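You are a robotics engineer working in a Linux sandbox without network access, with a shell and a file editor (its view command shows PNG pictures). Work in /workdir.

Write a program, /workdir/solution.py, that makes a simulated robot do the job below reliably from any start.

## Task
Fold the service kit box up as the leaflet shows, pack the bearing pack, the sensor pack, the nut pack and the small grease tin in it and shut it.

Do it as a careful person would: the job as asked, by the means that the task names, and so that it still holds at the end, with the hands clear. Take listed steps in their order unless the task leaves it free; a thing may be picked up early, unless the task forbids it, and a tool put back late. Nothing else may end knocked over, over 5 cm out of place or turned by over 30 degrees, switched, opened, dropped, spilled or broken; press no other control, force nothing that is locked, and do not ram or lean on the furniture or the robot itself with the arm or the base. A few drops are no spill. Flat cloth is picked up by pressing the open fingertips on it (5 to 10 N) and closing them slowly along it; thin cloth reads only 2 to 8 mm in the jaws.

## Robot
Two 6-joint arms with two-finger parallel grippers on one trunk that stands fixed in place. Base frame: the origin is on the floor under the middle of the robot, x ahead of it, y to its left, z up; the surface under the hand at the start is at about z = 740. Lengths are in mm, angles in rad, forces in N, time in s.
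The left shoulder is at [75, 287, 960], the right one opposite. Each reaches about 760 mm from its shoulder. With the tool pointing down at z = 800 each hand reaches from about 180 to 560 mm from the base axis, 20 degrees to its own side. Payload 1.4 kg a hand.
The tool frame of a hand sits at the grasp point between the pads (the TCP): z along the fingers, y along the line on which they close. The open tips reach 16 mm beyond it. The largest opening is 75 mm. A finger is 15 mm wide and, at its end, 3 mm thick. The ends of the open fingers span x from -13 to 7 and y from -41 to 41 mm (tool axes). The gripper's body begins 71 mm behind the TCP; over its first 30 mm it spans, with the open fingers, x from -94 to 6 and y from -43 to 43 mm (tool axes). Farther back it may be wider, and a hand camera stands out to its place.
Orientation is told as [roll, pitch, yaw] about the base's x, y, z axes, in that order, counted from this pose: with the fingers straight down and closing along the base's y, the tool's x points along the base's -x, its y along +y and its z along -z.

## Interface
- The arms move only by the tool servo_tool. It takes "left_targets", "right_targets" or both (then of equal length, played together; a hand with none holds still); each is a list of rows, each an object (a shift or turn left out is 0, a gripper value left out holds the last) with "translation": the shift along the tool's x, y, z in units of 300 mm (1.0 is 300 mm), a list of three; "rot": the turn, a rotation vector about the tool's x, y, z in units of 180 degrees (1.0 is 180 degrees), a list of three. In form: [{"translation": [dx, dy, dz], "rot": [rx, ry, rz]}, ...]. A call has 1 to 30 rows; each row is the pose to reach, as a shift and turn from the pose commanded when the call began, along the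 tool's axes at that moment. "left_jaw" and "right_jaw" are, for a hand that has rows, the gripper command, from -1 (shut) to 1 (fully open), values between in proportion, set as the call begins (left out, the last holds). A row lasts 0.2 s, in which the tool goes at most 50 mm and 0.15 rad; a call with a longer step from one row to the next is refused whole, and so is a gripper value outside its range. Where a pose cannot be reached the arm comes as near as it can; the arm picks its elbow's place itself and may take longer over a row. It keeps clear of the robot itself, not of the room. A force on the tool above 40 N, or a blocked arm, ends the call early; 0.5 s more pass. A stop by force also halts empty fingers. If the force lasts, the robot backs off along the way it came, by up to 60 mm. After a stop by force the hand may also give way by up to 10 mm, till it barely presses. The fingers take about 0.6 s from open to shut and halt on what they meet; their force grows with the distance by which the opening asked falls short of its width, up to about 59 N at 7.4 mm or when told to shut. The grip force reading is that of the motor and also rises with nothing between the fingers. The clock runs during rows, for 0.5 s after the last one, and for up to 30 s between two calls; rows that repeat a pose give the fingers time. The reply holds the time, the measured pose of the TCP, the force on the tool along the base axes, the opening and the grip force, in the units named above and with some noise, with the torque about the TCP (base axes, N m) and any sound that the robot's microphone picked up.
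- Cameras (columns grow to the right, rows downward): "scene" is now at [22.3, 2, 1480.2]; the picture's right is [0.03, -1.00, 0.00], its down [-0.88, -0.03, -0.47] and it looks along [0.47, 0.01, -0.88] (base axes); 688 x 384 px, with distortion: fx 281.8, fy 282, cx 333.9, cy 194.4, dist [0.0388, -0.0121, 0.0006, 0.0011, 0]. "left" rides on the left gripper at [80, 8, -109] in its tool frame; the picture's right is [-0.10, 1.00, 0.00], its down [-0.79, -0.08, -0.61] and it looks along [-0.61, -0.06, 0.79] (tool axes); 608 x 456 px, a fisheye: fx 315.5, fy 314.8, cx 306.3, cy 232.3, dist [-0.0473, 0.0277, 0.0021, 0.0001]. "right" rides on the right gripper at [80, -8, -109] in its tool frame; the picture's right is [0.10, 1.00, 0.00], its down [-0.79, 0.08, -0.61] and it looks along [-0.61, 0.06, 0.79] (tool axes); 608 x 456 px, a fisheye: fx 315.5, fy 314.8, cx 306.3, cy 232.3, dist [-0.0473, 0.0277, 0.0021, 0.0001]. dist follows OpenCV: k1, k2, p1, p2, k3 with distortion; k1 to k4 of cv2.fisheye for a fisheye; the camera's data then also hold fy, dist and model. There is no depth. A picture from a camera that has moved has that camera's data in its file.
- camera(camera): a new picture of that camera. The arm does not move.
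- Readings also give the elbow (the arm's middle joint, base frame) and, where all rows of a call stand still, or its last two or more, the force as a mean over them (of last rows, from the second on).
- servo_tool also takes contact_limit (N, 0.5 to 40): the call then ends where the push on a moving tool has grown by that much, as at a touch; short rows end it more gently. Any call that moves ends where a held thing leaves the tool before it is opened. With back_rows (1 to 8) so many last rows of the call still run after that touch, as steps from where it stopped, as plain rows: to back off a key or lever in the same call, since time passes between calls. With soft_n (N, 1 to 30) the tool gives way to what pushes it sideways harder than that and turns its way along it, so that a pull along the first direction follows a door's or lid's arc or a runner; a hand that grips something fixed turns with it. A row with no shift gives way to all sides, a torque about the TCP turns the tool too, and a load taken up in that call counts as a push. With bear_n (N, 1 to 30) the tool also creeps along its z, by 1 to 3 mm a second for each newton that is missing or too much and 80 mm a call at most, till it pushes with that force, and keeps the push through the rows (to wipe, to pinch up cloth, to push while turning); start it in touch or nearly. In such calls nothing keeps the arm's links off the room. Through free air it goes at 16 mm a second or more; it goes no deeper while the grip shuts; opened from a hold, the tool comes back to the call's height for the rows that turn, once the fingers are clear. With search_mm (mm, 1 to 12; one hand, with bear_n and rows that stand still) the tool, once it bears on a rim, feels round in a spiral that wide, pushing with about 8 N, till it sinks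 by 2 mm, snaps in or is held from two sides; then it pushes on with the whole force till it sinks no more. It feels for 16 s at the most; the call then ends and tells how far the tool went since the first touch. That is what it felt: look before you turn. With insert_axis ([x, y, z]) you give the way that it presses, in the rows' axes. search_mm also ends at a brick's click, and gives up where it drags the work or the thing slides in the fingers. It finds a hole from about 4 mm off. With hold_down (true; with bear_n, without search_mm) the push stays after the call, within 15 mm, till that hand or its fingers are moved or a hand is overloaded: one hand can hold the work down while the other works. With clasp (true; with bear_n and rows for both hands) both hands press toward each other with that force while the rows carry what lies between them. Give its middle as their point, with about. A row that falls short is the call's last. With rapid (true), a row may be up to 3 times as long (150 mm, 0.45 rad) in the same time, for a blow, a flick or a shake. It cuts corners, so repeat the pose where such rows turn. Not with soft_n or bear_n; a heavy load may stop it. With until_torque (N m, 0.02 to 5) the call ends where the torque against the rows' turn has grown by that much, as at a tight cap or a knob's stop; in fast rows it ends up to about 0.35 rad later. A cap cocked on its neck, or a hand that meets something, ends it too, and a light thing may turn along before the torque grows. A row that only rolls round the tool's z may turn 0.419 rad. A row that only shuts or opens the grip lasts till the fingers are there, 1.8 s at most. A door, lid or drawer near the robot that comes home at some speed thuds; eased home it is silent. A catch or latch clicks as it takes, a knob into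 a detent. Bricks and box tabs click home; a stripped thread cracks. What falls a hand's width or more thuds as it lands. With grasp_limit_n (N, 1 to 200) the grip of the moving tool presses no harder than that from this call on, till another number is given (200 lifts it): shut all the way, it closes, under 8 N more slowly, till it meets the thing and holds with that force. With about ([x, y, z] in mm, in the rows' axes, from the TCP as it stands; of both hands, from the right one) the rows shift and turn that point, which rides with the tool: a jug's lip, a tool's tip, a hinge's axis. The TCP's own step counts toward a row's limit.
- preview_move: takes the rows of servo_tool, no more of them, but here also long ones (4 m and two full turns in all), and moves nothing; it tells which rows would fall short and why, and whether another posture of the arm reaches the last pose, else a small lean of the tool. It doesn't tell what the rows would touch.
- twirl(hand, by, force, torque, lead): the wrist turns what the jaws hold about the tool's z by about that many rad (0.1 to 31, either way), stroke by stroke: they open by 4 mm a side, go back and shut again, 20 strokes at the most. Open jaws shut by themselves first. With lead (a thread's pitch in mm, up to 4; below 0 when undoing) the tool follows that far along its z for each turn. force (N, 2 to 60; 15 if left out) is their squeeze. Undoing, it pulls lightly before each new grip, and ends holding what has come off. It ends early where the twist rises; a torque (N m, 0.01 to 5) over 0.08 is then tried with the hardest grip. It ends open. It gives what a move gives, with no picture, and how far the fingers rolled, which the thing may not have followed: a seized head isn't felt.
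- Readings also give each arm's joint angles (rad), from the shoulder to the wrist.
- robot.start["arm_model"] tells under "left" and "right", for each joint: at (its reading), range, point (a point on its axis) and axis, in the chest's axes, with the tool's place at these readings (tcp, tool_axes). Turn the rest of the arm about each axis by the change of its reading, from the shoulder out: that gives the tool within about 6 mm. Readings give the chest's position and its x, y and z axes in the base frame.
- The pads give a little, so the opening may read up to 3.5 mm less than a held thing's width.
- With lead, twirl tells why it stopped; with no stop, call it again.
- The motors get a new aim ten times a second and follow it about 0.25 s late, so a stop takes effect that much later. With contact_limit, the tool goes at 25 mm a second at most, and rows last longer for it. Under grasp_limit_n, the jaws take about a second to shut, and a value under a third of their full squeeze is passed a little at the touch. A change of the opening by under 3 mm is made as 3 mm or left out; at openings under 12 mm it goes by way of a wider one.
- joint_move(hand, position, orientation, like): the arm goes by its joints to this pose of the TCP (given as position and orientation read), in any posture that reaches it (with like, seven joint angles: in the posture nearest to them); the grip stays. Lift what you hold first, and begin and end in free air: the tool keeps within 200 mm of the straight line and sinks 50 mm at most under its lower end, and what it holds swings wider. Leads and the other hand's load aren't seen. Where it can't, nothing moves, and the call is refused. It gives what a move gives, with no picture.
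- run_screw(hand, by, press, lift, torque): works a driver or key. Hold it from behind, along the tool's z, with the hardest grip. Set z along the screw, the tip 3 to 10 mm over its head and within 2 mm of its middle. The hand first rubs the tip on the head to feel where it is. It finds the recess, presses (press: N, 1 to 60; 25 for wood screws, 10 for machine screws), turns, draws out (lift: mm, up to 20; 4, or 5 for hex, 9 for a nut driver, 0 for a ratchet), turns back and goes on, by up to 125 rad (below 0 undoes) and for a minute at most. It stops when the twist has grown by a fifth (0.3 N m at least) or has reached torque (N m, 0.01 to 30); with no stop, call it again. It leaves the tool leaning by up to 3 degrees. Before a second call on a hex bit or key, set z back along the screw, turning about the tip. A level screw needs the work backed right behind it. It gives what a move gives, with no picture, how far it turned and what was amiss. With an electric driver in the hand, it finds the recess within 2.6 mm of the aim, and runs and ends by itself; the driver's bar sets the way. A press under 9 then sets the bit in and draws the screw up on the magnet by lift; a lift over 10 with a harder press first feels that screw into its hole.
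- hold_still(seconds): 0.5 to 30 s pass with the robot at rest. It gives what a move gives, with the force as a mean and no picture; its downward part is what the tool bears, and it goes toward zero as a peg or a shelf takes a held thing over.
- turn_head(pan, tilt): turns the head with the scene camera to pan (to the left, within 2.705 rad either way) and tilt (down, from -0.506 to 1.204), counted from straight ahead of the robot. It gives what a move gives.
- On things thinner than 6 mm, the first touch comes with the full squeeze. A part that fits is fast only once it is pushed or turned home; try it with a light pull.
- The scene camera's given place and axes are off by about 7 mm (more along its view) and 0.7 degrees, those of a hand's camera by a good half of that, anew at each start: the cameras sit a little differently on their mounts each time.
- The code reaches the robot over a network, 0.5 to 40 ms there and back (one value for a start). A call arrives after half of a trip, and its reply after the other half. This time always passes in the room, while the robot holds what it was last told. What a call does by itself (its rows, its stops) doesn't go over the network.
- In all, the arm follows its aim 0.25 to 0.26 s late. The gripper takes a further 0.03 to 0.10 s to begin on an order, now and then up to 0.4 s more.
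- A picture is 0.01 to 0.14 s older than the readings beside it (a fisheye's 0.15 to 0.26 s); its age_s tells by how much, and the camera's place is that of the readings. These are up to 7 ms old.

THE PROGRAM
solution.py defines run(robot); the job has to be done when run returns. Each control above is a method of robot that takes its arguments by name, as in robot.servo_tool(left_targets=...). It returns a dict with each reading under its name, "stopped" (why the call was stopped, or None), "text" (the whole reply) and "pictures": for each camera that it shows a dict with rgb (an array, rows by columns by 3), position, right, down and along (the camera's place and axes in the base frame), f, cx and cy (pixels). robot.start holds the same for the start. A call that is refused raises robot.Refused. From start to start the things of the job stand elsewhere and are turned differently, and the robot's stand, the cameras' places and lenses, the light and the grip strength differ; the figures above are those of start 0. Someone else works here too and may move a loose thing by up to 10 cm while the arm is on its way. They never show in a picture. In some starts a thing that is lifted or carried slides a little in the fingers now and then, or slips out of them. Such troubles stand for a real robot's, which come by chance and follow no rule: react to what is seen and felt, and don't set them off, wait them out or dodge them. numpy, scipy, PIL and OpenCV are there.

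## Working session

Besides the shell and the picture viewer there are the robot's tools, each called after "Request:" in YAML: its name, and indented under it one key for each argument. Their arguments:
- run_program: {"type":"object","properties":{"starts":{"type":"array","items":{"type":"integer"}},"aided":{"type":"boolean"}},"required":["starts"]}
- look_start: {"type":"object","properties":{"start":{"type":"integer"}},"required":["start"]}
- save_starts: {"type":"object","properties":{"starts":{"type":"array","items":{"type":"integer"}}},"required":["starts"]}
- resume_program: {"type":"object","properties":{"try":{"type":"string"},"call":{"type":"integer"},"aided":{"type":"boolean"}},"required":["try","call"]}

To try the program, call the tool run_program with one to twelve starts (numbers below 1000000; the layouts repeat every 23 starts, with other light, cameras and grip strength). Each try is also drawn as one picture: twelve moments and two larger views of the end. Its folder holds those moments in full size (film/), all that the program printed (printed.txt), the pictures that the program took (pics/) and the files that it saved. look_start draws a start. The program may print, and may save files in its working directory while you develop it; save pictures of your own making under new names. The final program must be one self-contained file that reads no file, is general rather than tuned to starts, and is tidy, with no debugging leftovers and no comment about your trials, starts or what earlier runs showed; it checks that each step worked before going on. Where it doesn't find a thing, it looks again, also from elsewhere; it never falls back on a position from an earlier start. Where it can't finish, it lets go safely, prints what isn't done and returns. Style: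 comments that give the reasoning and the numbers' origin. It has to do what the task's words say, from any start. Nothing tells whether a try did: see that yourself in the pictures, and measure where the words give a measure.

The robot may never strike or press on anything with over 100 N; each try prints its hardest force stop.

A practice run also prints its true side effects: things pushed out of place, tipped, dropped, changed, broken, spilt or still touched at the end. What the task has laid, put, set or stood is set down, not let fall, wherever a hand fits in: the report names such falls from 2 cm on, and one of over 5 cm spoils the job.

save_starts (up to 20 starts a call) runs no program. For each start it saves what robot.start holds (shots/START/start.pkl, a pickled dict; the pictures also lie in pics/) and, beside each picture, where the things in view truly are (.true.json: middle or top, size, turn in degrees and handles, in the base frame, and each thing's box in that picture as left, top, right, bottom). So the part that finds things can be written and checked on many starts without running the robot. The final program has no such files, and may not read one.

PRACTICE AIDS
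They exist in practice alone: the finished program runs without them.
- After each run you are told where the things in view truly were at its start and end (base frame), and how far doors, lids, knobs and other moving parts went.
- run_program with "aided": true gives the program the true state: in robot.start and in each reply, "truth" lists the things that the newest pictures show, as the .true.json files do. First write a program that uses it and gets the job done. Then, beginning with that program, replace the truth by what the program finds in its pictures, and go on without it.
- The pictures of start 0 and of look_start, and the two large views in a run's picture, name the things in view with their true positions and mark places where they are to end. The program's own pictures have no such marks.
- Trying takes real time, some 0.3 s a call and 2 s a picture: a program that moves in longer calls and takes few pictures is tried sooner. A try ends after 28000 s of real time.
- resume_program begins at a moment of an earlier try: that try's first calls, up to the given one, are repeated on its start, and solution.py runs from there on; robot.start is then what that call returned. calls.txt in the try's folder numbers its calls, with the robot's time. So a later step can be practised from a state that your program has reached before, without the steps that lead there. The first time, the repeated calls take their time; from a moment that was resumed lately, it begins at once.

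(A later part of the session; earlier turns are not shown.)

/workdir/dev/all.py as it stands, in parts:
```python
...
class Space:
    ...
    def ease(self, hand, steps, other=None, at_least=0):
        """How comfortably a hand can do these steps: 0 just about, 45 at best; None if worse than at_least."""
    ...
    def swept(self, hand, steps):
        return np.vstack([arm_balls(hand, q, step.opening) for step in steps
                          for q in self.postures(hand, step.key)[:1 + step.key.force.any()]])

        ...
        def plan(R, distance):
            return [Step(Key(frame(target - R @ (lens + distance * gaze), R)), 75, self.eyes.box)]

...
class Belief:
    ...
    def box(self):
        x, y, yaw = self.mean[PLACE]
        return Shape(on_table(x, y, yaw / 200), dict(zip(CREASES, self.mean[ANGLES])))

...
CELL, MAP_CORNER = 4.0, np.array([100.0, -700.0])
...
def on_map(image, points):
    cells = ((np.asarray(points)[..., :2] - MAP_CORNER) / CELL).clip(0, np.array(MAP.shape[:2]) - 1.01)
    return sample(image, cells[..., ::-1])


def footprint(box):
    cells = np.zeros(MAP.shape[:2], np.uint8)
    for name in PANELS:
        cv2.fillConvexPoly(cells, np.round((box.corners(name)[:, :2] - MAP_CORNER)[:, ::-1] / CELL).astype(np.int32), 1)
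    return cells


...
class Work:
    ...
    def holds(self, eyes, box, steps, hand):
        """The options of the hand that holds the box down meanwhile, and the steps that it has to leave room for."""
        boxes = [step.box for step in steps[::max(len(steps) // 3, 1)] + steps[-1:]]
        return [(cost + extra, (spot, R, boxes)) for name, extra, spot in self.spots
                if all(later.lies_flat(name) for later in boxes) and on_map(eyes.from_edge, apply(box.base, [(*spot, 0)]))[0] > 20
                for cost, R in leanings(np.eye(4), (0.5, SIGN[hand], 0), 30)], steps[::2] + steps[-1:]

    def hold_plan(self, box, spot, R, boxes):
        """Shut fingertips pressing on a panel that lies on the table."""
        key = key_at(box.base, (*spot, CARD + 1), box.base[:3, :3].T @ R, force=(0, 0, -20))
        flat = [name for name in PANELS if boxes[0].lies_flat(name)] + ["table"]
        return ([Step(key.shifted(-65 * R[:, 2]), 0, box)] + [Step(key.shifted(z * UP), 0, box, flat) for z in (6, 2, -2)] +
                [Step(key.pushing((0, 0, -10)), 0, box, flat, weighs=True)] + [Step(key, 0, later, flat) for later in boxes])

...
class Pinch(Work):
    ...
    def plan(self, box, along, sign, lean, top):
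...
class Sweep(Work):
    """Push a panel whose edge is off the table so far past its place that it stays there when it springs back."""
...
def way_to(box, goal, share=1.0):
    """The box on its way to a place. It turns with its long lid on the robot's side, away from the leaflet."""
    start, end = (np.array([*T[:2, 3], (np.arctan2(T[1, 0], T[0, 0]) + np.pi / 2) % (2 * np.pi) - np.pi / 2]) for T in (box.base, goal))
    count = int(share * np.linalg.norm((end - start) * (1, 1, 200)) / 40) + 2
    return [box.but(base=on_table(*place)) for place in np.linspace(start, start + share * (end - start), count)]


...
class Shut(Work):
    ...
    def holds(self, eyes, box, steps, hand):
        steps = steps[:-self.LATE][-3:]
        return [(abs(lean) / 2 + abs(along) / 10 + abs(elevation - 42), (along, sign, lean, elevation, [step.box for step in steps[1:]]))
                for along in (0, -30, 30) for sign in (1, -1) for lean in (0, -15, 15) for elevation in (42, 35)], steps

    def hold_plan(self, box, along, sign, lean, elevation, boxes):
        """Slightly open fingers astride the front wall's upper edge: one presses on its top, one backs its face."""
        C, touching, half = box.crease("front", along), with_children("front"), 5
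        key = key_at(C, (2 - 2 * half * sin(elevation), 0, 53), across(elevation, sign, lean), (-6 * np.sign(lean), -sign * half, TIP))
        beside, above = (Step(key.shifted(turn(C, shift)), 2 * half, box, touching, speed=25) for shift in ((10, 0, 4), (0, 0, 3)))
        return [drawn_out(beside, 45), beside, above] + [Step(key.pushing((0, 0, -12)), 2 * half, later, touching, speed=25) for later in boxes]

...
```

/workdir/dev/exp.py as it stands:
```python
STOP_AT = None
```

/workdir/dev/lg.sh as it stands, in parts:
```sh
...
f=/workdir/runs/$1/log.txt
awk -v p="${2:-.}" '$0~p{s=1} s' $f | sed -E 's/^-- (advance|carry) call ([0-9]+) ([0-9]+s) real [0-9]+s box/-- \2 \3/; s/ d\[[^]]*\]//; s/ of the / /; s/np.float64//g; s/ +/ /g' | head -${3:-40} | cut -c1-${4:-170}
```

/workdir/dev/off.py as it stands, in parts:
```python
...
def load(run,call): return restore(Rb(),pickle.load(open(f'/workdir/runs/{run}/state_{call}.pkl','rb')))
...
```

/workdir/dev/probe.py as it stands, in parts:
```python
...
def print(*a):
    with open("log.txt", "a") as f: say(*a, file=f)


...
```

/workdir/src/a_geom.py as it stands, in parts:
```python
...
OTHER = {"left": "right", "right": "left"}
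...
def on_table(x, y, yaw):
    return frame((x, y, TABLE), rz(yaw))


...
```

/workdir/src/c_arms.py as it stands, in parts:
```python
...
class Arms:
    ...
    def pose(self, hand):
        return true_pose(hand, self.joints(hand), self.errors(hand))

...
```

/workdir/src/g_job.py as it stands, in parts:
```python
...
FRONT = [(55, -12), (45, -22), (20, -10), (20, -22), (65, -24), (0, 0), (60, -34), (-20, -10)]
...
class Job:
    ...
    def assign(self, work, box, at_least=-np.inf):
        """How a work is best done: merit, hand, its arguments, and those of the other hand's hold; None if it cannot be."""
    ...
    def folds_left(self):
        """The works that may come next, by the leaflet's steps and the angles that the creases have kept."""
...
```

```bash
cd /workdir && cat dev/exp_once.py dev/mk.sh dev/v6.py dev/v9.py; diff keep/src_072/f_fold.py src/f_fold.py | head -60; ls keep
```

```text
VERBOSE += [1, 1]
def note(self, tag, hand=None):
    B = inverse(self.box.base);k = self.arms.key[hand];r = self.arms.reply
    print(tag, hand[0], " ".join(f"{SHORT[n]}={FRESH[n]['now']:.0f}" for n in WATCH if n in FRESH), apply(B @ self.arms.pose(hand), k.point), apply(B @ k.pose, k.point), turn(B, k.force), turn(B, r[hand + '_contact_force']), r[hand + '_opening'])
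Eyes.note = note
def once(self):
    self.advance(self.folds_left())
Job.run = once
WATCH = ["wing-", "lid"]
# mk.sh [run call] : builds solution.py, with the state of that run at that call for resuming
cd /workdir; cat src/a_*.py src/b_*.py src/c_*.py src/d_*.py src/e[1-4]_*.py src/f_fold.py src/f2_carry.py src/g_job.py > dev/all.py; cat dev/all.py dev/probe.py dev/exp.py > solution.py
if [ -n "$1" ]; then python3 -c "
import base64,zlib
print('STATE =',base64.b64encode(zlib.compress(open('runs/$1/state_$2.pkl','rb').read())))" >> solution.py; fi
python3 -m pyflakes solution.py 2>/dev/null | head
"""v6.py run n1,n2..: replay glances (numbers as printed) and draw them."""
from rep import *
def draw(p,box,col,im):
    for n in PANELS:
        c=box.corners(n);pts=np.vstack([np.linspace(a,b,8) for a,b in zip(c,np.roll(c,-1,0))])
        cv2.polylines(im,[np.clip(p.project(pts)*16,-3e4,3e4).astype(np.int32)],True,col,1,cv2.LINE_AA,4)
if __name__=='__main__':
  ims=[]
  for spec in sys.argv[1:]:
    run,ns=spec.split(':');r=R(run);e=Eyes(r)
    for n in map(int,ns.split(',')):
        L=at(e,r,n-1);e.pictures=[];d=dict(e.doubts);p=e.glance(L[0]);im=p.data['rgb'].copy()
        im[p.seen==0]//=2;draw(p,e.box,(255,255,0),im)
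        print(n,L[0],d,{k:round(e.box.angles[k]) for k in d},e.doubts,e.last[1].sum(),len(e.last[1]))
        if d and hasattr(e,'curve') and not e.lost: print(dict(zip(e.curve[0][::3].round().astype(int).tolist(),(e.curve[1]-e.curve[1].min())[::3].round().astype(int).tolist())))
        cv2.putText(im,f'{run} #{n}',(5,20),0,.6,(255,255,255),2);ims.append(im)
  montage(ims,2,'../pics/m.png')
"""v9.py run:n : found (green) and missing (red) outline points, enlarged"""
from rep import *
from v6 import draw
ims=[]
for spec in sys.argv[1:]:
    run,ns=spec.split(':');r=R(run);e=Eyes(r)
    for n in map(int,ns.split(',')):
        L=at(e,r,n-1);p=e.picture(L[0]);b=e.belief.copy();panels,found=b.align(p,e.doubts)
        P,pts,_=outline(b.box(),p,e.doubts);uv=p.project(pts);u=sample(p.seen,uv)>.9;uv=uv[u];P=P[u]
        im=p.data['rgb'].copy();im[p.seen==0]//=2
        if len(uv)!=len(found): print('len',len(uv),len(found));found=np.resize(found,len(uv))
        for x,f in zip(uv,found): cv2.circle(im,tuple(x.round().astype(int)),1,(0,255,255) if f else (255,0,0),-1)
        print(n,{list(PANELS)[i]:f'{found[P==i].sum()}/{(P==i).sum()}' for i in set(P)},{k:round(v) for k,v in b.box().angles.items()},{k:round(v['now']) for k,v in L[3].items() if 'now' in v})
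        ims.append(im)
montage(ims,2,'../pics/m.png')
67c67,68
<     tip[2] = max(tip[2], TABLE + 4)
---
>     # A fingertip that drags on the table would wedge: it keeps 7 mm above it, if the edge is high enough.
>     tip[2] = max(tip[2], TABLE + np.clip(C[2, 3] + edge[2] - TABLE - 9, 3.5, 7))
82c83
<     beside = Step(steps[0].key.shifted(17 * box.crease(name)[:3, 0]), steps[0].opening, box, ["table"])
---
>     beside = Step(steps[0].key.shifted(17 * box.crease(name)[:3, 0]), steps[0].opening, box, ["table"], exact=True)
113c114
<                 [Step(key, 0, later, flat) for later in boxes])
---
>                 [Step(key.pushing((0, 0, -10)), 0, box, flat, weighs=True)] + [Step(key, 0, later, flat) for later in boxes])
151,152c152,153
<         steps = [step(40, -4.5, wide), step(7, -4.5, wide), step(0, -4.5, wide, 1, speed=12), step(0, -4.5, wide, weight, speed=12),
<                  step(0, -4.5, wide, weight, 0.31, speed=12), step(0, -4.5, span + 2, weight, 0.31, grip=11)]
---
>         steps = [step(40, -4.5, wide), step(7, -4.5, wide), step(0, -4.5, wide, 1, speed=12), step(0, -4.5, wide, 14, speed=12, weighs=True),
>                  step(0, -4.5, wide, weight, speed=12), step(0, -4.5, wide, weight, 0.31, speed=12), step(0, -4.5, span + 2, weight, 0.31, grip=11)]
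src_060
src_062
src_072
```

```bash
cd /workdir && cp dev/exp_once.py dev/exp.py; echo 'WATCH=["front","top","inner"]' >> dev/exp.py; sh dev/mk.sh 076_start9 272; for s in 1 12 13 20 4 8; do echo "#### $s"; grep -A3 "sweep of the front" runs/068_start$s/log.txt | sed -E 's/ d\[[^]]*\]//; s/ of the / /; s/np.float64//g; s/ +/ /g' | head -5 | cut -c1-170; done
```

```text
#### 1
== sweep front: right 38 [0, [0.1, 0.2, -1.0]] (0, 102) call 229
 #53 l 618s 91/99 e[1 -2 1] f=46?(43) i=29?(25)
 #54 r 618s 105/113 e[2 -2 1] f=42(43) i=29(25)
-- advance call 250 618s real 690s box [403.6 53.4 -12.4]
#### 12
== sweep front: right 37 [0, [0.1, 0.2, -1.0]] (0, 102) call 228
 #52 l 723s 109/114 e[7 -2 1] f=41?(39) i=33?(31)
 #53 r 723s 136/146 e[7 -3 0] f=40(39) i=29(31)
-- advance call 249 723s real 830s box [403.2 21.4 -9.5]
#### 13
== sweep front: right 37 [0, [0.1, 0.2, -1.0]] (0, 102) call 254
 #58 l 637s 94/99 e[-1 10 1] f=44?(40) i=30?(29)
 #59 r 637s 123/159 e[-1 10 1] f=40(40) i=26(29)
-- advance call 275 637s real 703s box [445.6 -22.3 -10. ]
#### 20
== sweep front: right 37 [0, [0.1, 0.2, -1.0]] (0, 102) call 383
 #91 l 934s 87/91 e[16 6 1] f=45?(43) i=33?(25)
 #92 r 934s 111/115 e[16 6 1] f=39(43) i=33(25)
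-- advance call 404 934s real 1074s box [404.9 57.2 -12.3]
#### 4
== sweep front: right 35 [0, [0.1, 0.2, -1.0]] (0, 102) call 230
 #53 l 701s 114/117 e[1 -5 -0] f=44?(41) i=32?(26)
 #54 r 701s 119/129 e[1 -6 -1] f=45(41) i=29(26)
-- advance call 251 701s real 787s box [406.7 54.1 -11.6]
#### 8
```

Request:
resume_program:
  try: "076_start9"
  call: 272
  aided: true

```text
start 9: the program ran to its end; ended at 787 s after 38 calls; force stops 0; side effects: none; picture: runs/077_start9/film.png
truly, at the start (base frame, mm): service kit box middle [445.0, 126.0, 741.0], turned 10.0 degrees; bearing pack middle [375.0, -242.0, 749.0], turned 27.0 degrees; service kit box inside top [444.0, 128.0, 743.0], turned 10.0 degrees; sensor pack middle [473.0, -209.0, 749.0], turned -4.0 degrees; nut pack middle [573.0, -173.0, 749.0], turned 33.0 degrees; small grease tin middle [635.0, -318.0, 749.0], turned -124.0 degrees; service kit box left side middle [329.0, 107.0, 741.0], turned to 0.0 degrees (shut 90.0, open 0.0); service kit box left back ear middle [312.0, 207.0, 741.0], turned to 0.0 degrees (shut 90.0, open 0.0); service kit box left front ear middle [346.0, 6.0, 741.0], turned to -0.0 degrees (shut 90.0, open 0.0); service kit box back wall middle [428.0, 227.0, 741.0], turned to -0.0 degrees (shut 90.0, open 0.0); service kit box front wall middle [462.0, 26.0, 741.0], turned to -0.0 degrees (shut 90.0, open 0.0); service kit box wall top middle [466.0, -3.0, 741.0], turned to -0.0 degrees (shut 90.0, open 0.0); service kit box left lid wing middle [306.0, 308.0, 741.0], turned to 0.0 degrees (shut 90.0, open 0.0); service kit box inner wall middle [471.0, -31.0, 741.0], turned to -0.0 degrees (shut 90.0, open 0.0); service kit box lid middle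 [412.0, 323.0, 741.0], turned to 0.0 degrees (shut 90.0, open 0.0); service kit box right side middle [560.0, 146.0, 741.0], turned to 0.0 degrees (shut 90.0, open 0.0)
truly, at the end (base frame, mm): service kit box middle [402.0, 23.0, 742.0], turned -11.0 degrees; bearing pack middle [375.0, -242.0, 749.0], turned 27.0 degrees; service kit box inside top [403.0, 24.0, 743.0], turned -11.0 degrees; sensor pack middle [494.0, -242.0, 749.0], turned -1.0 degrees; nut pack middle [573.0, -173.0, 749.0], turned 33.0 degrees; small grease tin middle [635.0, -318.0, 749.0], turned -124.0 degrees; service kit box back wall middle [421.0, 123.0, 742.0], turned to -0.0 degrees (shut 90.0, open 0.0); service kit box left back ear middle [352.0, 108.0, 769.0], turned to 87.0 degrees (shut 90.0, open 0.0); service kit box lid middle [439.0, 219.0, 741.0], turned to 0.0 degrees (shut 90.0, open 0.0); service kit box right back ear middle [483.0, 84.0, 771.0], turned to 86.3 degrees (shut 90.0, open 0.0); service kit box inner wall middle [375.0, -126.0, 760.0], turned to 48.3 degrees (shut 90.0, open 0.0); service kit box left lid wing middle [335.0, 241.0, 742.0], turned to 0.0 degrees (shut 90.0, open 0.0); service kit box wall top middle [378.0, -106.0, 742.0], turned to -0.9 degrees (shut 90.0, open 0.0); service kit box left side middle [311.0, 40.0, 767.0], turned to 85.8 degrees (shut 90.0, open 0.0); service kit box front wall middle [384.0, -78.0, 742.0], turned to 0.1 degrees (shut 90.0, open 0.0); service kit box right front ear middle [454.0, -66.0, 771.0], turned to 81.9 degrees (shut 90.0, open 0.0)
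truly, parts that move: service kit box left side turns from 90 (shut) to 0 (open) degrees: 0 at the start, 0 to 143.8 on the way, 85.8 at the end; service kit box left back ear turns from 90 (shut) to 0 (open) degrees: 0 at the start, -17.1 to 149.6 on the way, 87 at the end; service kit box left front ear turns from 90 (shut) to 0 (open) degrees: -0 at the start, -16.8 to 149.1 on the way, 87.8 at the end; service kit box back wall turns from 90 (shut) to 0 (open) degrees: -0 at the start, -1.2 to 8.6 on the way, -0 at the end; service kit box front wall turns from 90 (shut) to 0 (open) degrees: -0 at the start, -0.1 to 14.8 on the way, 0.1 at the end; service kit box wall top turns from 90 (shut) to 0 (open) degrees: -0 at the start, -0.9 to 14.2 on the way, -0.9 at the end; service kit box left lid wing turns from 90 (shut) to 0 (open) degrees: 0 at the start, 0 to 0 on the way, 0 at the end; service kit box inner wall turns from 90 (shut) to 0 (open) degrees: -0 at the start, -0 to 98.2 on the way, 48.3 at the end
DONE
end call 310 787s real 57s cpu 4s
```

```bash
cd /workdir && cat runs/077_start9/log.txt | cut -c1-170; diff keep/src_062/f_fold.py keep/src_072/f_fold.py | grep -n -A12 -B3 "def push" | head -70
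```

```text
-- advance call 272 727s real 0s box [403.4  22.6 -10.3]
== sweep of the front: right 38 [0, [0.1, 0.2, -1.0]] (0, 102) call 272
step 0 l f=-0 t=0 i=20 [-24.2 126.6  56.8] [-21.  126.8  60.3] [0. 0. 0.] [-0.2 -0.   0.7] 0.0
step 1 l f=-0 t=0 i=20 [  0.8 102.1   9.1] [  0. 102.  10.] [0. 0. 0.] [-0.7  0.6  0.2] 0.0
step 2 l f=-0 t=0 i=20 [  0.6 102.2   8.7] [  0. 102.   6.] [0. 0. 0.] [-1.3  0.9  2.6] 0.0
step 3 l f=-0 t=0 i=20 [  0.4 101.9   7.7] [  0. 102.   2.] [0. 0. 0.] [-2.2  1.3  6.3] 0.0
step 4 l f=-0 t=0 i=20 [ -1.1 103.6   6.3] [  0. 102.   4.] [  0.   0. -10.] [ 0.7 -0.3  8.6] 0.0
step 5 l f=-0 t=0 i=20 [ -3.6 103.5   3.5] [  0. 102.   4.] [  0.   0. -20.] [ 1.2 -0.7 20.3] 0.0
step 6 l f=-0 t=0 i=20 [ -3.6 103.5   3.5] [  0. 102.   4.] [  0.   0. -20.] [ 0.3 -0.6 20.2] 0.0
step 7 l f=-0 t=0 i=20 [ -3.6 103.5   3.5] [  0. 102.   4.] [  0.   0. -20.] [-0.3 -0.9 21. ] 0.0
step 8 l f=-0 t=0 i=20 [ -3.6 103.5   3.5] [  0. 102.   4.] [  0.   0. -20.] [ 0.7 -0.2 20.1] 0.0
step 9 l f=-0 t=0 i=20 [ -3.6 103.5   3.5] [  0. 102.   4.] [  0.   0. -20.] [ 0.3 -0.4 19.6] 0.0
step 0 r f=-0 t=0 i=20 [  -4.6 -212.5   53.5] [  -2.9 -213.4   55.3] [0. 0. 0.] [-0.8  0.3 -0.1] 0.0
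step 1 r f=-0 t=0 i=20 [  -1.8 -202.4    5.9] [   1.5 -201.2    7. ] [0. 0. 0.] [-1.6  0.1  0.6] 0.0
exact r f=-0 t=0 i=20 [   0.4 -200.8    5.5] [   1.5 -201.2    7. ] [0. 0. 0.] [-0.4 -0.5 -0.4] 0.0
step 2 r f=-0 t=0 i=20 [   2.4 -184.2   10.6] [   1.5 -184.2    7. ] [0. 0. 0.] [ 0.1 -1.1  0.2] 0.0
step 3 r f=-0 t=0 i=20 [   2.5 -182.4   11.2] [   1.5 -184.2    7. ] [ 0.   4.1 -0.7] [-0.  -5.   1.7] 0.0
steer 2.2+0.0 lag -9.1 give 3.8 r f=6 t=6 i=30 [   2.5 -172.8   36.5] [   1.5 -176.6   28.2] [-0.   3.4  0.9] [ 0.1 -1.7 -1. ] 0.0
steer 2.2-1.7 lag -0.7 give 5.2 r f=9 t=8 i=35 [   2.1 -164.7   54.1] [   1.5 -162.3   51.3] [ 0.   2.1 -1.1] [ 0.4 -3.3 -0.1] 0.0
steer 2.2-1.8 lag 6.7 give 6.3 r f=12 t=11 i=40 [   2.2 -151.9   71.6] [   1.5 -142.5   69.9] [-0.   1.4 -1.2] [ 0.4 -3.2  0.2] 0.0
steer 2.4-1.0 lag 9.6 give 6.8 r f=15 t=14 i=60 [   1.7 -129.1   79.8] [   1.  -118.5   78.8] [-0.   1.6 -0.2] [-0.6 -4.4  0.4] 0.0
steer 2.9-0.1 lag 3.0 give 6.6 r f=14 t=13 i=98 [  1.8 -97.9  82.9] [  0.3 -94.3  77.2] [0.  2.8 0.2] [-0.4 -2.3  0.3] 0.0
steer 3.1+0.3 lag -14.6 give 5.7 r f=0 t=-1 i=48 [  4.5 -58.8  83.8] [  0.  -74.9  75.3] [ 0.   3.4 -0.5] [-1.4 -0.7 -0.9] 0.0
steer 3.1-1.5 lag -10.9 give 5.7 r f=0 t=-1 i=48 [  3.2 -62.9  81.8] [  0.  -74.9  75.3] [-0.   1.6 -0.3] [0.5 0.4 0.5] 0.0
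steer 3.1-2.9 lag -4.2 give 5.7 r f=0 t=-1 i=48 [ -0.1 -70.   79.1] [  0.  -74.9  75.3] [-0.   0.3 -0. ] [0.3 0.4 0.8] 0.0
steer 3.1-3.1 lag -1.7 give 5.7 r f=0 t=-1 i=48 [ -1.1 -72.6  78.9] [  0.  -74.9  75.3] [-0.  0. -0.] [-0.3 -0.2  0.6] 0.0
step 10 r f=0 t=-1 i=48 [  1.9 -95.2  81.1] [  0.3 -94.3  77.2] [0. 0. 0.] [ 1.5  0.4 -0.5] 0.0
step 11 r f=0 t=-1 i=48 [   2.5 -118.8   82.2] [   1.  -118.5   78.8] [0. 0. 0.] [ 0.6  1.  -0.7] 0.0
step 12 r f=0 t=-1 i=48 [   3.6 -142.    74.3] [   1.5 -142.5   69.9] [0. 0. 0.] [0.  0.5 0.1] 0.0
step 13 r t=-1 i=48 [  -0.5 -154.9  129.6] [  -3.3 -155.9  123. ] [0. 0. 0.] [ 0.3  0.7 -0.4] 0.0
  #3 l 787s 77/78 d[-1.   0.3 -0.6] e[3 -0 1] f=7?(0) i=32?(48)
  #4 r 787s 155/158 d[1.3 0.6 0. ] e[2 -0 1] f=4(0) i=42(48)
29-<         box = self.eyes.box
30-<         C, start = box.crease(name, along), box.angles[name]
31----
32:> def push(box, name, along, R, effort=1.0, finger=0.0):
33->     """Fingers that push a panel round a level crease: by its edge while it is low, later on its face."""
34->     C, family = box.crease(name, along), [name] if name.startswith("side") else with_children(name)
35->     corners = apply(inverse(C), np.vstack([box.corners(other) for other in family if other == name or box.angles[other] < 50])) * (1, 0, 1)
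36->     edge = turn(C, corners[np.linalg.norm(corners, axis=1).argmax()])
37->     span, out = np.linalg.norm(edge), unit(edge)
38->     normal, level = np.cross(C[:3, 1], out), np.cross(C[:3, 1], UP)
39->     rise = np.degrees(np.arctan2(out[2], out @ level)) % 360
40->     face = np.clip((rise - 60) / 30, 0, 1)
41->     radius = span - face * np.clip(0.3 * span, 17, 45)
42->     tip = C[:3, 3] + radius * out + (1 - face) * 17 * R[:, 2]
43->     tip[2] = max(tip[2], TABLE + 4)
44->     key = against(key_at(np.eye(4), tip, R, (0, finger, TIP)), level if rise < 90 else normal, box, family, 2 * abs(finger))
--
52->                 steer=-normal if effort else None)
53-> 
54-> 
55:> def push_plan(box, name, top, along, R, finger=0.0):
56->     start = box.angles[name]
57->     steps = [push(box.but({name: angle}), name, along, R, float(angle > start), finger) for angle in stages(start, top, 15)]
58->     beside = Step(steps[0].key.shifted(17 * box.crease(name)[:3, 0]), steps[0].opening, box, ["table"])
59->     touch = Step(steps[0].key.pushing((0, 0, 0)), steps[0].opening, box, steps[0].touching, speed=25)
60->     return [drawn_out(beside, 50), beside, touch] + steps
61-> 
62-> 
63-> class Work:
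64->     """An operation on the box.
65-> 
66->     Its options are pairs of a cost and the arguments of one way to plan it. `places` are where the box may be
67->     put for it, the best first: y and yaw (degrees) at which the arms' reach and joint limits allow it.
--
183-<         self.go(hand, steps)
184-<         self.back_off(OTHER[hand])
185-< 
186:<     def push(self, box, name, along, R, effort=1.0, finger=0.0):
187-<         """Shut fingers that push a panel round a level crease: by its edge while it is low, later on its face."""
188-<         C, family = box.crease(name, along), [name] if name.startswith("side") else with_children(name)
189-<         corners = apply(inverse(C), np.vstack([box.corners(other) for other in family if other == name or box.angles[other] < 50])) * (1, 0, 1)
190-<         edge = turn(C, corners[np.linalg.norm(corners, axis=1).argmax()])
191-<         span, out = np.linalg.norm(edge), unit(edge)
192-<         normal, level = np.cross(C[:3, 1], out), np.cross(C[:3, 1], UP)
193-<         rise = np.degrees(np.arctan2(out[2], out @ level)) % 360
194-<         face = np.clip((rise - 60) / 30, 0, 1)
195-<         radius = span - face * np.clip(0.3 * span, 17, 45)
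196-<         tip = C[:3, 3] + radius * out + (1 - face) * 17 * R[:, 2]
197-<         tip[2] = max(tip[2], TABLE + 4)
198-<         key = against(key_at(np.eye(4), tip, R, (0, finger, TIP)), level if rise < 90 else normal, box, family, 2 * abs(finger))
--
203-<         return Step(key.pushing(force), 2 * abs(finger), box, with_children(name) + ["table"], speed=25 if span < 120 else 45,
204-<                     steer=-normal if effort else None)
205-< 
206:<     def push_plan(self, name, top, along, R, finger=0.0):
207-<         box = self.eyes.box
208-<         start = box.angles[name]
209-<         steps = [self.push(box.but({name: angle}), name, along, R, float(angle > start), finger) for angle in stages(start, top, 15)]
210-<         beside = Step(steps[0].key.shifted(17 * box.crease(name)[:3, 0]), steps[0].opening, box, ["table"])
211-<         touch = Step(steps[0].key.pushing((0, 0, 0)), steps[0].opening, box, steps[0].touching, speed=25)
212-<         return [drawn_out(beside, 50), beside, touch] + steps
213-184,185c162,177
214-<     def sweep_plan(self, name, top, along, R):
215-<         steps = self.push_plan(name, top, along, R)
216----
217-> class Sweep(Work):
218->     """Push a panel whose edge is off the table so far past its place that it stays there when it springs back."""
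--
235----
236->                   if step.box.angles[self.name] > SET * self.top - 15]
```

View /workdir/runs/077_start9/film.png

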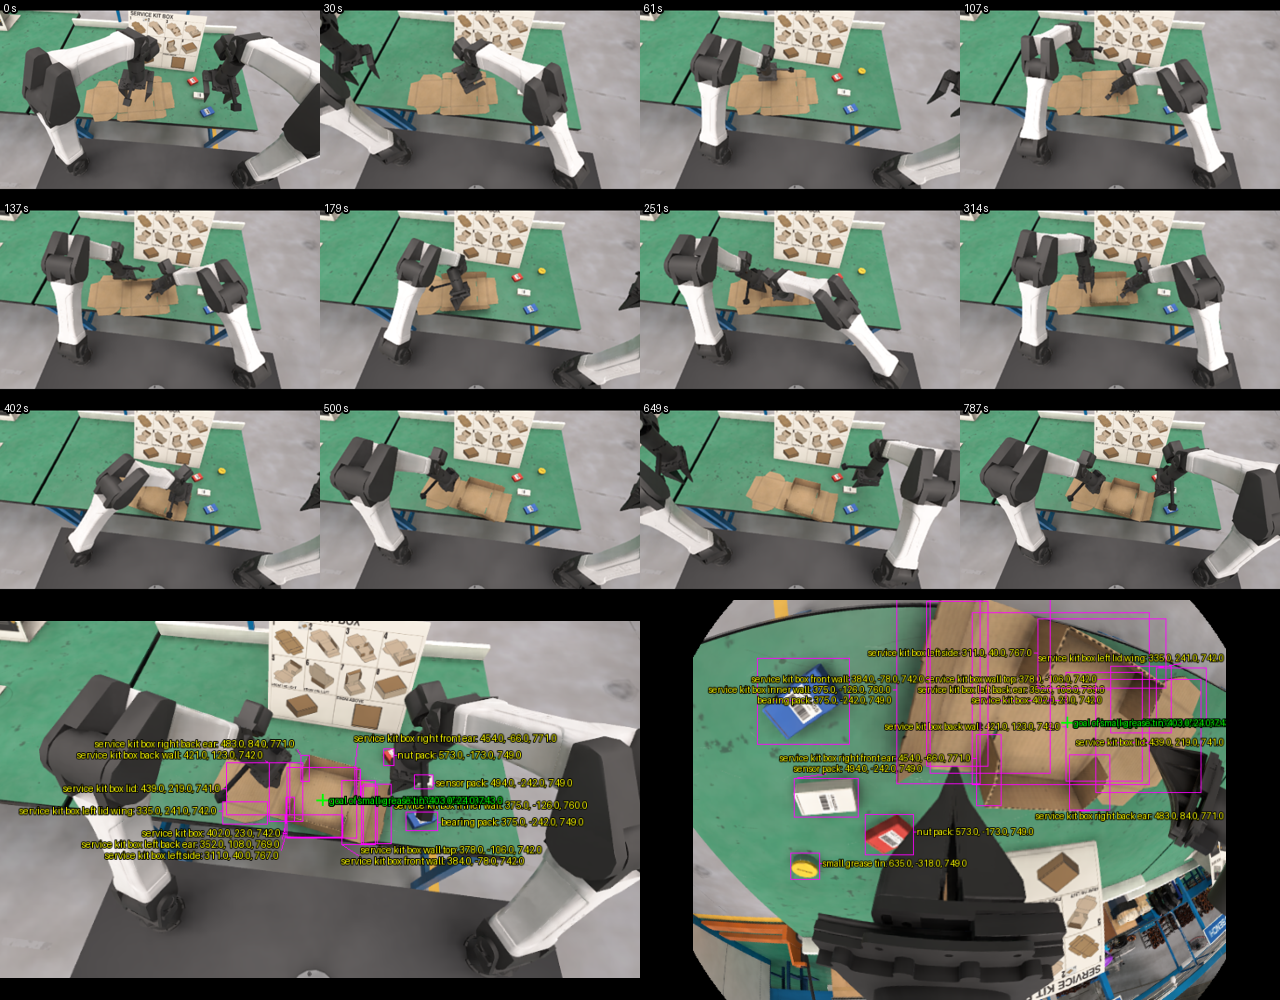

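```bash
cd /workdir/dev && cat off.py why.py map.py
```

```text
"""Offline job from a snapshot."""
import pickle,time,sys
exec(open('/workdir/dev/all.py').read()+open('/workdir/dev/probe.py').read())
class Rb: n=0;t0=0
def load(run,call): return restore(Rb(),pickle.load(open(f'/workdir/runs/{run}/state_{call}.pkl','rb')))
def part(i):
    n=2*len(FINGER);H=len(hand_balls('left',0))
    return 'finger' if i<n else 'body' if i<n+24 else 'motor' if i<n+28 else 'stalk' if i<H-1 else 'camera' if i<H else 'wrist' if i<H+5 else 'forearm' if i<H+15 else 'upper'
def nearest(A,B):
    d=np.linalg.norm(A[:,None,:3]-B[:,:3],axis=2)-A[:,3,None]-B[:,3];i,j=np.unravel_index(d.argmin(),d.shape);return f'{d.min():.0f} {part(i)}/{part(j)}'
print = say
from off import *
def why(j,hand,steps,other=None):
    s=j.space;worst=(99,);wc=(99,)
    for i,st in enumerate(steps):
        q,aim,room=s.postures(hand,st.key)
        r=[np.minimum(q-Q_LOW,Q_HIGH-q),np.minimum(aim-Q_LOW,Q_HIGH-aim)+.04,.5-abs(aim-q)]
        k=np.unravel_index(np.argmin(r),(3,6))
        if 100*room-4<worst[0]: worst=(100*room-4,i,'qag'[k[0]]+str(k[1]+1))
        if room<0: continue
        c=s.clearance(hand,q,st.key.pose,st.opening,st.box,st.touching,other);ca=self_clearance(arm_balls(hand,aim,st.opening),other);cs=self_clearance(arm_balls(hand,q,st.opening),other)
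        og=j.eyes.other_gaps(arm_balls(hand,q,st.opening,st.key.pose))
        if min(c,ca)<wc[0]: wc=(min(c,ca),i,'aim' if ca<c else 'self' if cs==c else 'other '+part(og.argmin()) if og.min()-8<=c+0.1 else 'box')
    return f'reach {worst[0]:.0f}@{worst[1:]} clear {wc[0]:.0f}@{wc[1:]}'
def show(j,w,box=None,hands=HANDS,n=8):
    box=box or j.eyes.box
    for hand in hands:
        for c,a in sorted(w.options(j.eyes,box),key=lambda o:o[0])[:n]:
            print(hand[0],f'{c:.0f}',[round(float(x)) if np.isscalar(x) and not isinstance(x,str) else x if isinstance(x,str) else x[:,2].round(1).tolist() for x in a],why(j,hand,w.plan(box,*a)))
if __name__=='__main__':
    j=load(sys.argv[1],int(sys.argv[2]))
    print(j.eyes.belief.mean[PLACE]*(1,1,.2865),{n:(None if i.pose is None else i.pose[:2,3].round()) for n,i in j.eyes.items.items()})
    show(j,eval(sys.argv[3]),None,sys.argv[4].split(','),int(sys.argv[5]))
"""Plan-only feasibility of each folding step over box poses."""
import sys,time,json,numpy as np
VERBOSE=[];exec(open('/workdir/dev/all.py').read())
ERR=ARM_MEAN
class E:
    from_edge=to_leaflet=np.full(MAP.shape[:2],999.);items={}
    def errors(s,h): return ERR
    other_gaps=Eyes.other_gaps
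class A:
    def joints_for(s,h,p): return motor_angles(h,p,ERR)
OPS=[('pt0',Pinch('top'),{}),('ps-',Pinch('side-'),{}),('ss-',Sweep('side-',0),{'side-':20}),('ps+',Pinch('side+'),{'side-':80}),('ss+',Sweep('side+',0),{'side+':20}),
('pt1',Pinch('top'),{'side+':83,'side-':83}),('b+',Twist('back ear+'),{'inner':22}),('b-',Twist('back ear-'),{'back ear+':85}),
('f-',Twist('front ear-'),{'back ear-':85}),('f+',Twist('front ear+'),{'front ear-':85}),
('pt',Pinch('top'),{'front ear+':85}),('sf',Sweep('front',0),{'inner':23,'top':3}),
('roll',Roll('x'),{'front':42,'inner':27}),
('pw-',Pinch('wing-'),{'front':90,'top':80,'inner':100,'side-':90,'side+':90,'front ear-':90,'front ear+':90}),('sw-',Sweep('wing-',0),{'wing-':20}),
('pf',Pinch('flap'),{'wing-':95}),('pw+',Pinch('wing+'),{'flap':21}),('sw+',Sweep('wing+',0),{'wing+':20}),
('sb',Sweep('back',0),{'wing+':95}),('ff',Bend('flap'),{'back':33,'lid':13}),
('shut',Shut('lid'),{'back':24,'lid':12,'flap':67})]
def job():
    j=Job.__new__(Job);j.eyes=E();j.attempts=Counter();j.space=Space(A(),j.eyes);return j
def test(p,only=None):
    j=job();ang=dict.fromkeys(CREASES,0.);o=[];t=time.time()
    for n,w,st in OPS:
        ang.update(st)
        if only and n not in only: continue
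        c=j.assign(w,Shape(on_table(p[0],p[1],np.radians(p[2])),ang),-15)
        o.append('--' if c is None else f'{c[1][0]}{c[0]:.0f}')
    return f'{str(p):16}'+''.join(f'{x:>5}' for x in o)+f' {time.time()-t:.0f}s'
if __name__=='__main__':
    from multiprocessing import Pool
    P=eval(sys.argv[1]);only=sys.argv[2].split(',') if len(sys.argv)>2 else None
    print(' '*16+''.join(f'{o[0]:>5}' for o in OPS if not only or o[0] in only))
    with Pool(2) as pool:
        for r in pool.imap(partial(test,only=only),P): print(r,flush=True)
```

```bash
cd /workdir && for s in 5 6 11 8; do echo "#### $s"; grep -E "^(==|--|[a-z])" runs/076_start$s/log.txt | grep -v "^held" | sed -E 's/ d\[[^]]*\]//; s/ of the / /; s/np.float64//g; s/ +/ /g' | tail -14 | cut -c1-150; done
```

```text
#### 5
-- advance call 131 256s real 304s box [404.5 117.8 25. ]
== pinch side+: left 39 [43, 1, 0, 38] None call 131
-- advance call 147 298s real 349s box [402.7 117.6 25.3]
== pinch side+: left 40 [43, 1, 0, 38] None call 147
excess 0
-- advance call 162 339s real 395s box [400.4 116.1 25.5]
== sweep side+: left 14 [48, [0.2, -0.4, -0.9]] (0, -35) call 162
-- advance call 191 404s real 477s box [401.3 114.9 25.6]
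== twist back ear+: left 23 [150, 1, -12, 89] (0, -102) call 191
-- advance call 208 451s real 546s box [400.7 115. 25.7]
== pinch top: right 19 [0, -1, -15, 33] None call 208
-- advance call 224 492s real 593s box [399.7 116.7 25.9]
== twist front ear-: right 19 [150, -1, 12, 80] (50, 170) call 224
-- advance call 241 541s real 663s box [400.2 116.8 25.7]
#### 6
-- advance call 82 170s real 210s box [405.6 122.7 25.3]
== pinch side-: left 24 [0, -1, 0, 38] None call 82
-- advance call 95 206s real 255s box [405.6 121. 24.8]
== sweep side-: left 24 [48, [0.0, 0.0, -1.0]] (0, -158) call 95
-- advance call 123 266s real 344s box [406.3 122.1 25. ]
== twist back ear+: left 18 [150, 1, -12, 80] (0, -102) call 123
-- advance call 141 317s real 413s box [407.2 120.6 25.1]
== pinch top: right 15 [0, -1, -15, 28] None call 141
-- advance call 155 353s real 454s box [405.7 122.1 25.1]
== pinch top: right 13 [0, -1, -15, 28] None call 155
excess 1
-- advance call 168 385s real 495s box [404.7 124.3 25.1]
== twist front ear-: right 30 [150, -1, 0, 89] (0, 102) call 168
-- advance call 185 431s real 565s box [406.4 124.7 25.3]
#### 11
-- advance call 103 212s real 257s box [404.5 122.7 24.5]
== pinch side-: left 30 [0, -1, 0, 33] None call 103
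-- advance call 116 248s real 300s box [408.6 124.8 24.5]
== pinch side-: left 28 [-43, -1, 0, 33] None call 116
excess 2
-- advance call 129 280s real 337s box [410.2 125.2 24.3]
== sweep side-: left 27 [0, [0.0, 0.0, -1.0]] (0, -158) call 129
-- advance call 157 341s real 421s box [411.2 124.3 24.2]
== twist back ear+: left 24 [150, 1, -12, 89] (0, -102) call 157
-- advance call 175 394s real 496s box [411.5 122.9 24.2]
== pinch top: right 9 [-60, -1, -15, 38] None call 175
-- advance call 189 433s real 540s box [409.3 127. 24.1]
== twist front ear-: right 26 [150, -1, 0, 89] (0, 102) call 189
-- advance call 206 480s real 607s box [410.7 127.6 24.3]
#### 8
-- advance call 15 31s real 33s box [394.3 283.5 14.4]
== pinch side-: left 18 [0, -1, 0, 33] None call 15
excess 8
-- advance call 28 68s real 79s box [395. 282.5 14.4]
== pinch side-: left 22 [0, -1, 0, 28] None call 28
excess 8
-- advance call 41 101s real 123s box [394.9 282.2 14.3]
== sweep side-: left 12 [48, [0.0, 0.0, -1.0]] (0, -158) call 41
-- advance call 70 174s real 240s box [394.9 282.4 14.2]
```

```bash
cd /workdir/dev && export OMP_NUM_THREADS=1 OPENBLAS_NUM_THREADS=1; cat > t.py <<'E'
from why import *
j=load('076_start9',272);w=Sweep('front',FRONT);box=j.eyes.box
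for spot in [(0,35),(0,50),(0,60),(0,66),(-40,35),(40,35),(0,102)]:
    w.spots=[('floor' if spot[1]<70 else 'back',0,spot)]
    t=time.time();c=j.assign(w,box)
    if c:
        steps=w.plan(box,*c[2]);holds,mw=w.holds(j.eyes,box,steps,OTHER[c[1]])
        print(spot,round(c[0]),c[1],c[2][0],c[2][1][:,2].round(1),c[3][1][:,2].round(1),j.space.ease(OTHER[c[1]],w.hold_plan(box,*c[3]),j.space.swept(c[1],mw)),round(time.time()-t))
    else: print(spot,None,round(time.time()-t))
E
python3 t.py
```

```text
(0, 35) 38 right 0 [ 0.1  0.2 -1. ] [ 0.2 -0.4 -0.9] 39.67197400551425 2
(0, 50) 38 right 0 [ 0.1  0.2 -1. ] [ 0.1 -0.2 -1. ] 41.16671400888322 2
(0, 60) 38 right 0 [ 0.1  0.2 -1. ] [ 0.2 -0.4 -0.9] 37.08531197910321 2
(0, 66) 38 right 0 [ 0.1  0.2 -1. ] [ 0.2 -0.4 -0.9] 37.955545061086966 2
(-40, 35) 38 right 0 [ 0.1  0.2 -1. ] [ 0.1 -0.2 -1. ] 30.708938003180002 2
(40, 35) 38 right 0 [ 0.1  0.2 -1. ] [ 0.2 -0.4 -0.9] 33.671712040619916 2
(0, 102) 38 right 0 [ 0.1  0.2 -1. ] [ 0.2 -0.4 -0.9] 45 2
```

```bash
cd /workdir/dev && export OMP_NUM_THREADS=1 OPENBLAS_NUM_THREADS=1; time python3 map.py "[(405,y,a) for y in (0,60,120,160,200,260) for a in (-35,-15,0,20,35)]" b+,b-,f-,f+,pt1,ps+,ss+
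```

```text
                  ps+  ss+  pt1   b+   b-   f-   f+
(405, 0, -35)     r39  r32  l10   --  l32   --  r-3 10s
(405, 0, -15)     r22  r22  r-0  l18  l32   --  r14 38s
(405, 0, 0)       l-8   l8  r25  l24  l12   r9  r24 42s
(405, 0, 20)      l25  l26  r36  l12  r28  r32   -- 12s
(405, 0, 35)      l39  l32  r35  l-3   --  r32   -- 9s
(405, 60, -35)    r27  r32  l11   --  l32   -- r-15 11s
(405, 60, -15)    r-2  r15  l24  l24  l32   --  r12 44s
(405, 60, 0)      l16  l14  r15  l24  l30   --  r-3 45s
(405, 60, 20)     l39  l28  r28  l23  r19  r32   -- 13s
(405, 60, 35)     l39  l35  r36  l10   --  r32   -- 8s
(405, 120, -35)   r24  r31  l12   l5  l32   --   -- 31s
(405, 120, -15)   l28  r13  l24  l24  l32   --   -- 41s
(405, 120, 0)     l35  l18  l34  l24  l32   --   -- 35s
(405, 120, 20)    l42  l28  r11  l24   --  r22   -- 11s
(405, 120, 35)    l41  l35  r13  l13   --  r31   -- 10s
(405, 160, -35)   l34  r31  l12  l-0  l32   --   -- 31s
(405, 160, -15)   l33  l12  l24  l24  l32   --   -- 44s
(405, 160, 0)     l34  l22  l34  l24  l32   --   -- 31s
(405, 160, 20)    l44  l28  l37  l24   --   --   -- 31s
(405, 160, 35)    l41  l32  l15  l22   --  r31   -- 10s
(405, 200, -35)   l37  r28  l12 l-10  l32   --   -- 26s
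(405, 200, -15)   l31  l13  l23  l17  l32   --   -- 46s
(405, 200, 0)     l36  l23  l33  l24  l32   --   -- 30s
(405, 200, 20)    l45  l25  l36  l24  l21   --   -- 27s
(405, 200, 35)    l42  l32  l33  l24   --  r19   -- 9s
(405, 260, -35)   l41  r28  l12   --  l32   --   -- 20s
(405, 260, -15)   l33  l18  l22   l5  l32   --   -- 40s
(405, 260, 0)     l33  l25  l33  l24  l32   --  l-6 29s
(405, 260, 20)    l41  l25  l34  l24  l27   --   -- 23s
(405, 260, 35)    l44  l32  l37  l24   --   --   -- 22s
real	6m31.300s
user	12m22.418s
sys	0m0.100s
```

```bash
cd /workdir/dev && export OMP_NUM_THREADS=1 OPENBLAS_NUM_THREADS=1; tail -5 ../runs/076_start8/log.txt | cut -c1-200; cat > t.py <<'E'
from why import *
j=load('076_start8',70);eyes=j.eyes;box=eyes.box
print({k:round(v) for k,v in box.angles.items()});w=j.folds_left();print([str(x) for x in w])
print({n:(None if i.pose is None else i.pose[:2,3].round()) for n,i in j.eyes.items.items()})
for y,yaw in w[0].places:
    x = next(x for x in range(405, 600, 5) if on_map(eyes.from_edge, [(x, y)])[0] > 100 or x > 590)
    goal = on_table(x, y, np.radians(yaw))
    gaps = [on_map(eyes.to_leaflet, np.argwhere(footprint(b)) * CELL + MAP_CORNER).min() for b in way_to(eyes.box, goal)]
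    print(x,y,yaw,np.round(gaps),[on_map(eyes.from_edge, [(x, y)])[0]])
im=np.dstack([np.clip(eyes.from_edge*2,0,255),np.clip(255-eyes.to_leaflet*4,0,255),footprint(box)*200]).astype(np.uint8)
cv2.imwrite('../pics/m.png',cv2.resize(im[::-1,::-1],None,fx=3,fy=3,interpolation=0))
E
python3 t.py; sed -n '/def map_table/,/^    def [a-z]*(self, b/p' ../src/e4_eyes.py | head -50; grep -n "def footprint" -A12 ../src/*.py
```

```text
== sweep of the side-: left 12 [48, [0.0, 0.0, -1.0]] (0, -158) call 41
  #15 r 174s 108/114 d[-0.1  0.4  0.2] e[6 -5 0] s-=86?(86) be-=0(-6)
  #16 l 174s 72/72 d[ 0.2 -0.5 -0. ] e[6 -4 0] s-=84(86) fe-=0?(-6) be-=0(-6)
  #17 s 174s 76/78 e[5 -5 0] fe-=-5(-6) be-=0(-6)
-- advance call 70 174s real 240s box [394.9 282.4  14.2]
{'front': 0, 'top': 0, 'inner': 0, 'back': 0, 'lid': 0, 'flap': 0, 'side+': 0, 'front ear+': 0, 'back ear+': 0, 'wing+': 0, 'side-': 84, 'front ear-': -5, 'back ear-': 0, 'wing-': 0}
['pinch of the side+']
{'bearing pack': array([554., -98.]), 'sensor pack': array([420.,  24.]), 'nut pack': array([291., -73.]), 'small grease tin': array([238.,  86.])}
405 120 25 [10. 10. 10. 10.  7. 10.] [np.float32(209.0)]
405 160 20 [10. 10. 10. 10.  7.] [np.float32(209.0)]
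405 60 35 [10. 10.  6.  6.  6.  7. 19.] [np.float32(209.0)]
405 160 35 [10.  6. -2. -6. -6.] [np.float32(209.0)]
405 60 -35 [ 10.  22.  18.  -6. -10. -10. -10. -10. -10.] [np.float32(209.0)]
    def map_table(self, picture):
        green = from_above(picture, picture.has_hue("table", 0.25) & (picture.light > 70)) > 0.5
        top = np.zeros(MAP.shape[:2], np.uint8)
        parts = [part for part in patches(green) if part.sum() > 500]
        if not parts:
            return False
        cv2.fillConvexPoly(top, cv2.convexHull(np.argwhere(np.any(parts, 0))[:, ::-1].astype(np.int32)), 1)
        self.from_edge = distance_to(1 - top) - distance_to(top)
        # Whatever else is large on the table is taken to stand upright on all the table that it hides.
        other = (top > 0) & ~green & (distance_to(footprint(self.box)) > 12) & (from_above(picture, picture.seen) > 0.5)
        other = cv2.morphologyEx(other.astype(np.uint8), cv2.MORPH_OPEN, cv2.getStructuringElement(cv2.MORPH_ELLIPSE, (21, 21)))
        self.to_leaflet = distance_to(other) - 10
        self.find_items(picture, self.items.values())
        return True

    def find_items(self, picture, items, within=np.inf):
        """Note where the picture shows these items, within so many mm of where they were; gives those seen."""
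        seen, base = [], inverse(self.box.base)
        inside = (abs(MAP @ base[:2, :2].T + base[:2, 3]) < (85, 68)).all(2) & (self.box.angles["front"] > 80)
        for item in items:
            allowed = (self.from_edge > -10) & (self.to_leaflet > 0)
            if item.pose is not None:
                allowed &= np.linalg.norm(MAP - item.pose[:2, 3], axis=2) < within
            for cells, height in ((allowed & ~inside, 0), (allowed & inside, CARD)):
                pose = item.find(picture, cells, height) if cells.any() and item not in seen else None
                if pose is not None:
                    item.pose, item.packed = pose, on_map(inside, pose[None, :2, 3])[0] > 0.5
                    seen.append(item)
        return seen

    def expect(self, angles, base=None):
        """The box has been touched: it may have shifted, and these creases are now at about (angle, spread).

        A spread of 0 tells that a crease is locked for good.
        """
        self.pictures = []
        self.belief.loosen(ANGLES, [2 * (self.box.angles[name] > 6 and name not in self.fixed) for name in CREASES])          # what lies flat stays flat
        if base is not None:
            self.belief.assume(PLACE, (*base[:2, 3], 200 * np.arctan2(base[1, 0], base[0, 0])), 7)
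        self.belief.loosen(PLACE, (3, 3, 5))
        for name, (angle, spread) in angles.items():
            self.belief.assume([ANGLES.start + CREASES.index(name)], angle, 4 if spread else 1)
            self.doubts.pop(name, None)
            if spread:
                self.doubts[name] = angle, spread
            else:
                self.fixed.add(name)
        self.box = self.belief.box()

    def agrees(self, picture, belief):
../src/e3_things.py:25:def footprint(box):
../src/e3_things.py-26-    cells = np.zeros(MAP.shape[:2], np.uint8)
../src/e3_things.py-27-    for name in PANELS:
../src/e3_things.py-28-        cv2.fillConvexPoly(cells, np.round((box.corners(name)[:, :2] - MAP_CORNER)[:, ::-1] / CELL).astype(np.int32), 1)
../src/e3_things.py-29-    return cells
../src/e3_things.py-30-
../src/e3_things.py-31-
../src/e3_things.py-32-def distance_to(cells):
../src/e3_things.py-33-    return cv2.distanceTransform(1 - cells.astype(np.uint8), cv2.DIST_L2, 5).clip(0, 250) * CELL
../src/e3_things.py-34-
../src/e3_things.py-35-
../src/e3_things.py-36-def patches(cells):
../src/e3_things.py-37-    """The connected parts of a mask, the largest first."""
```

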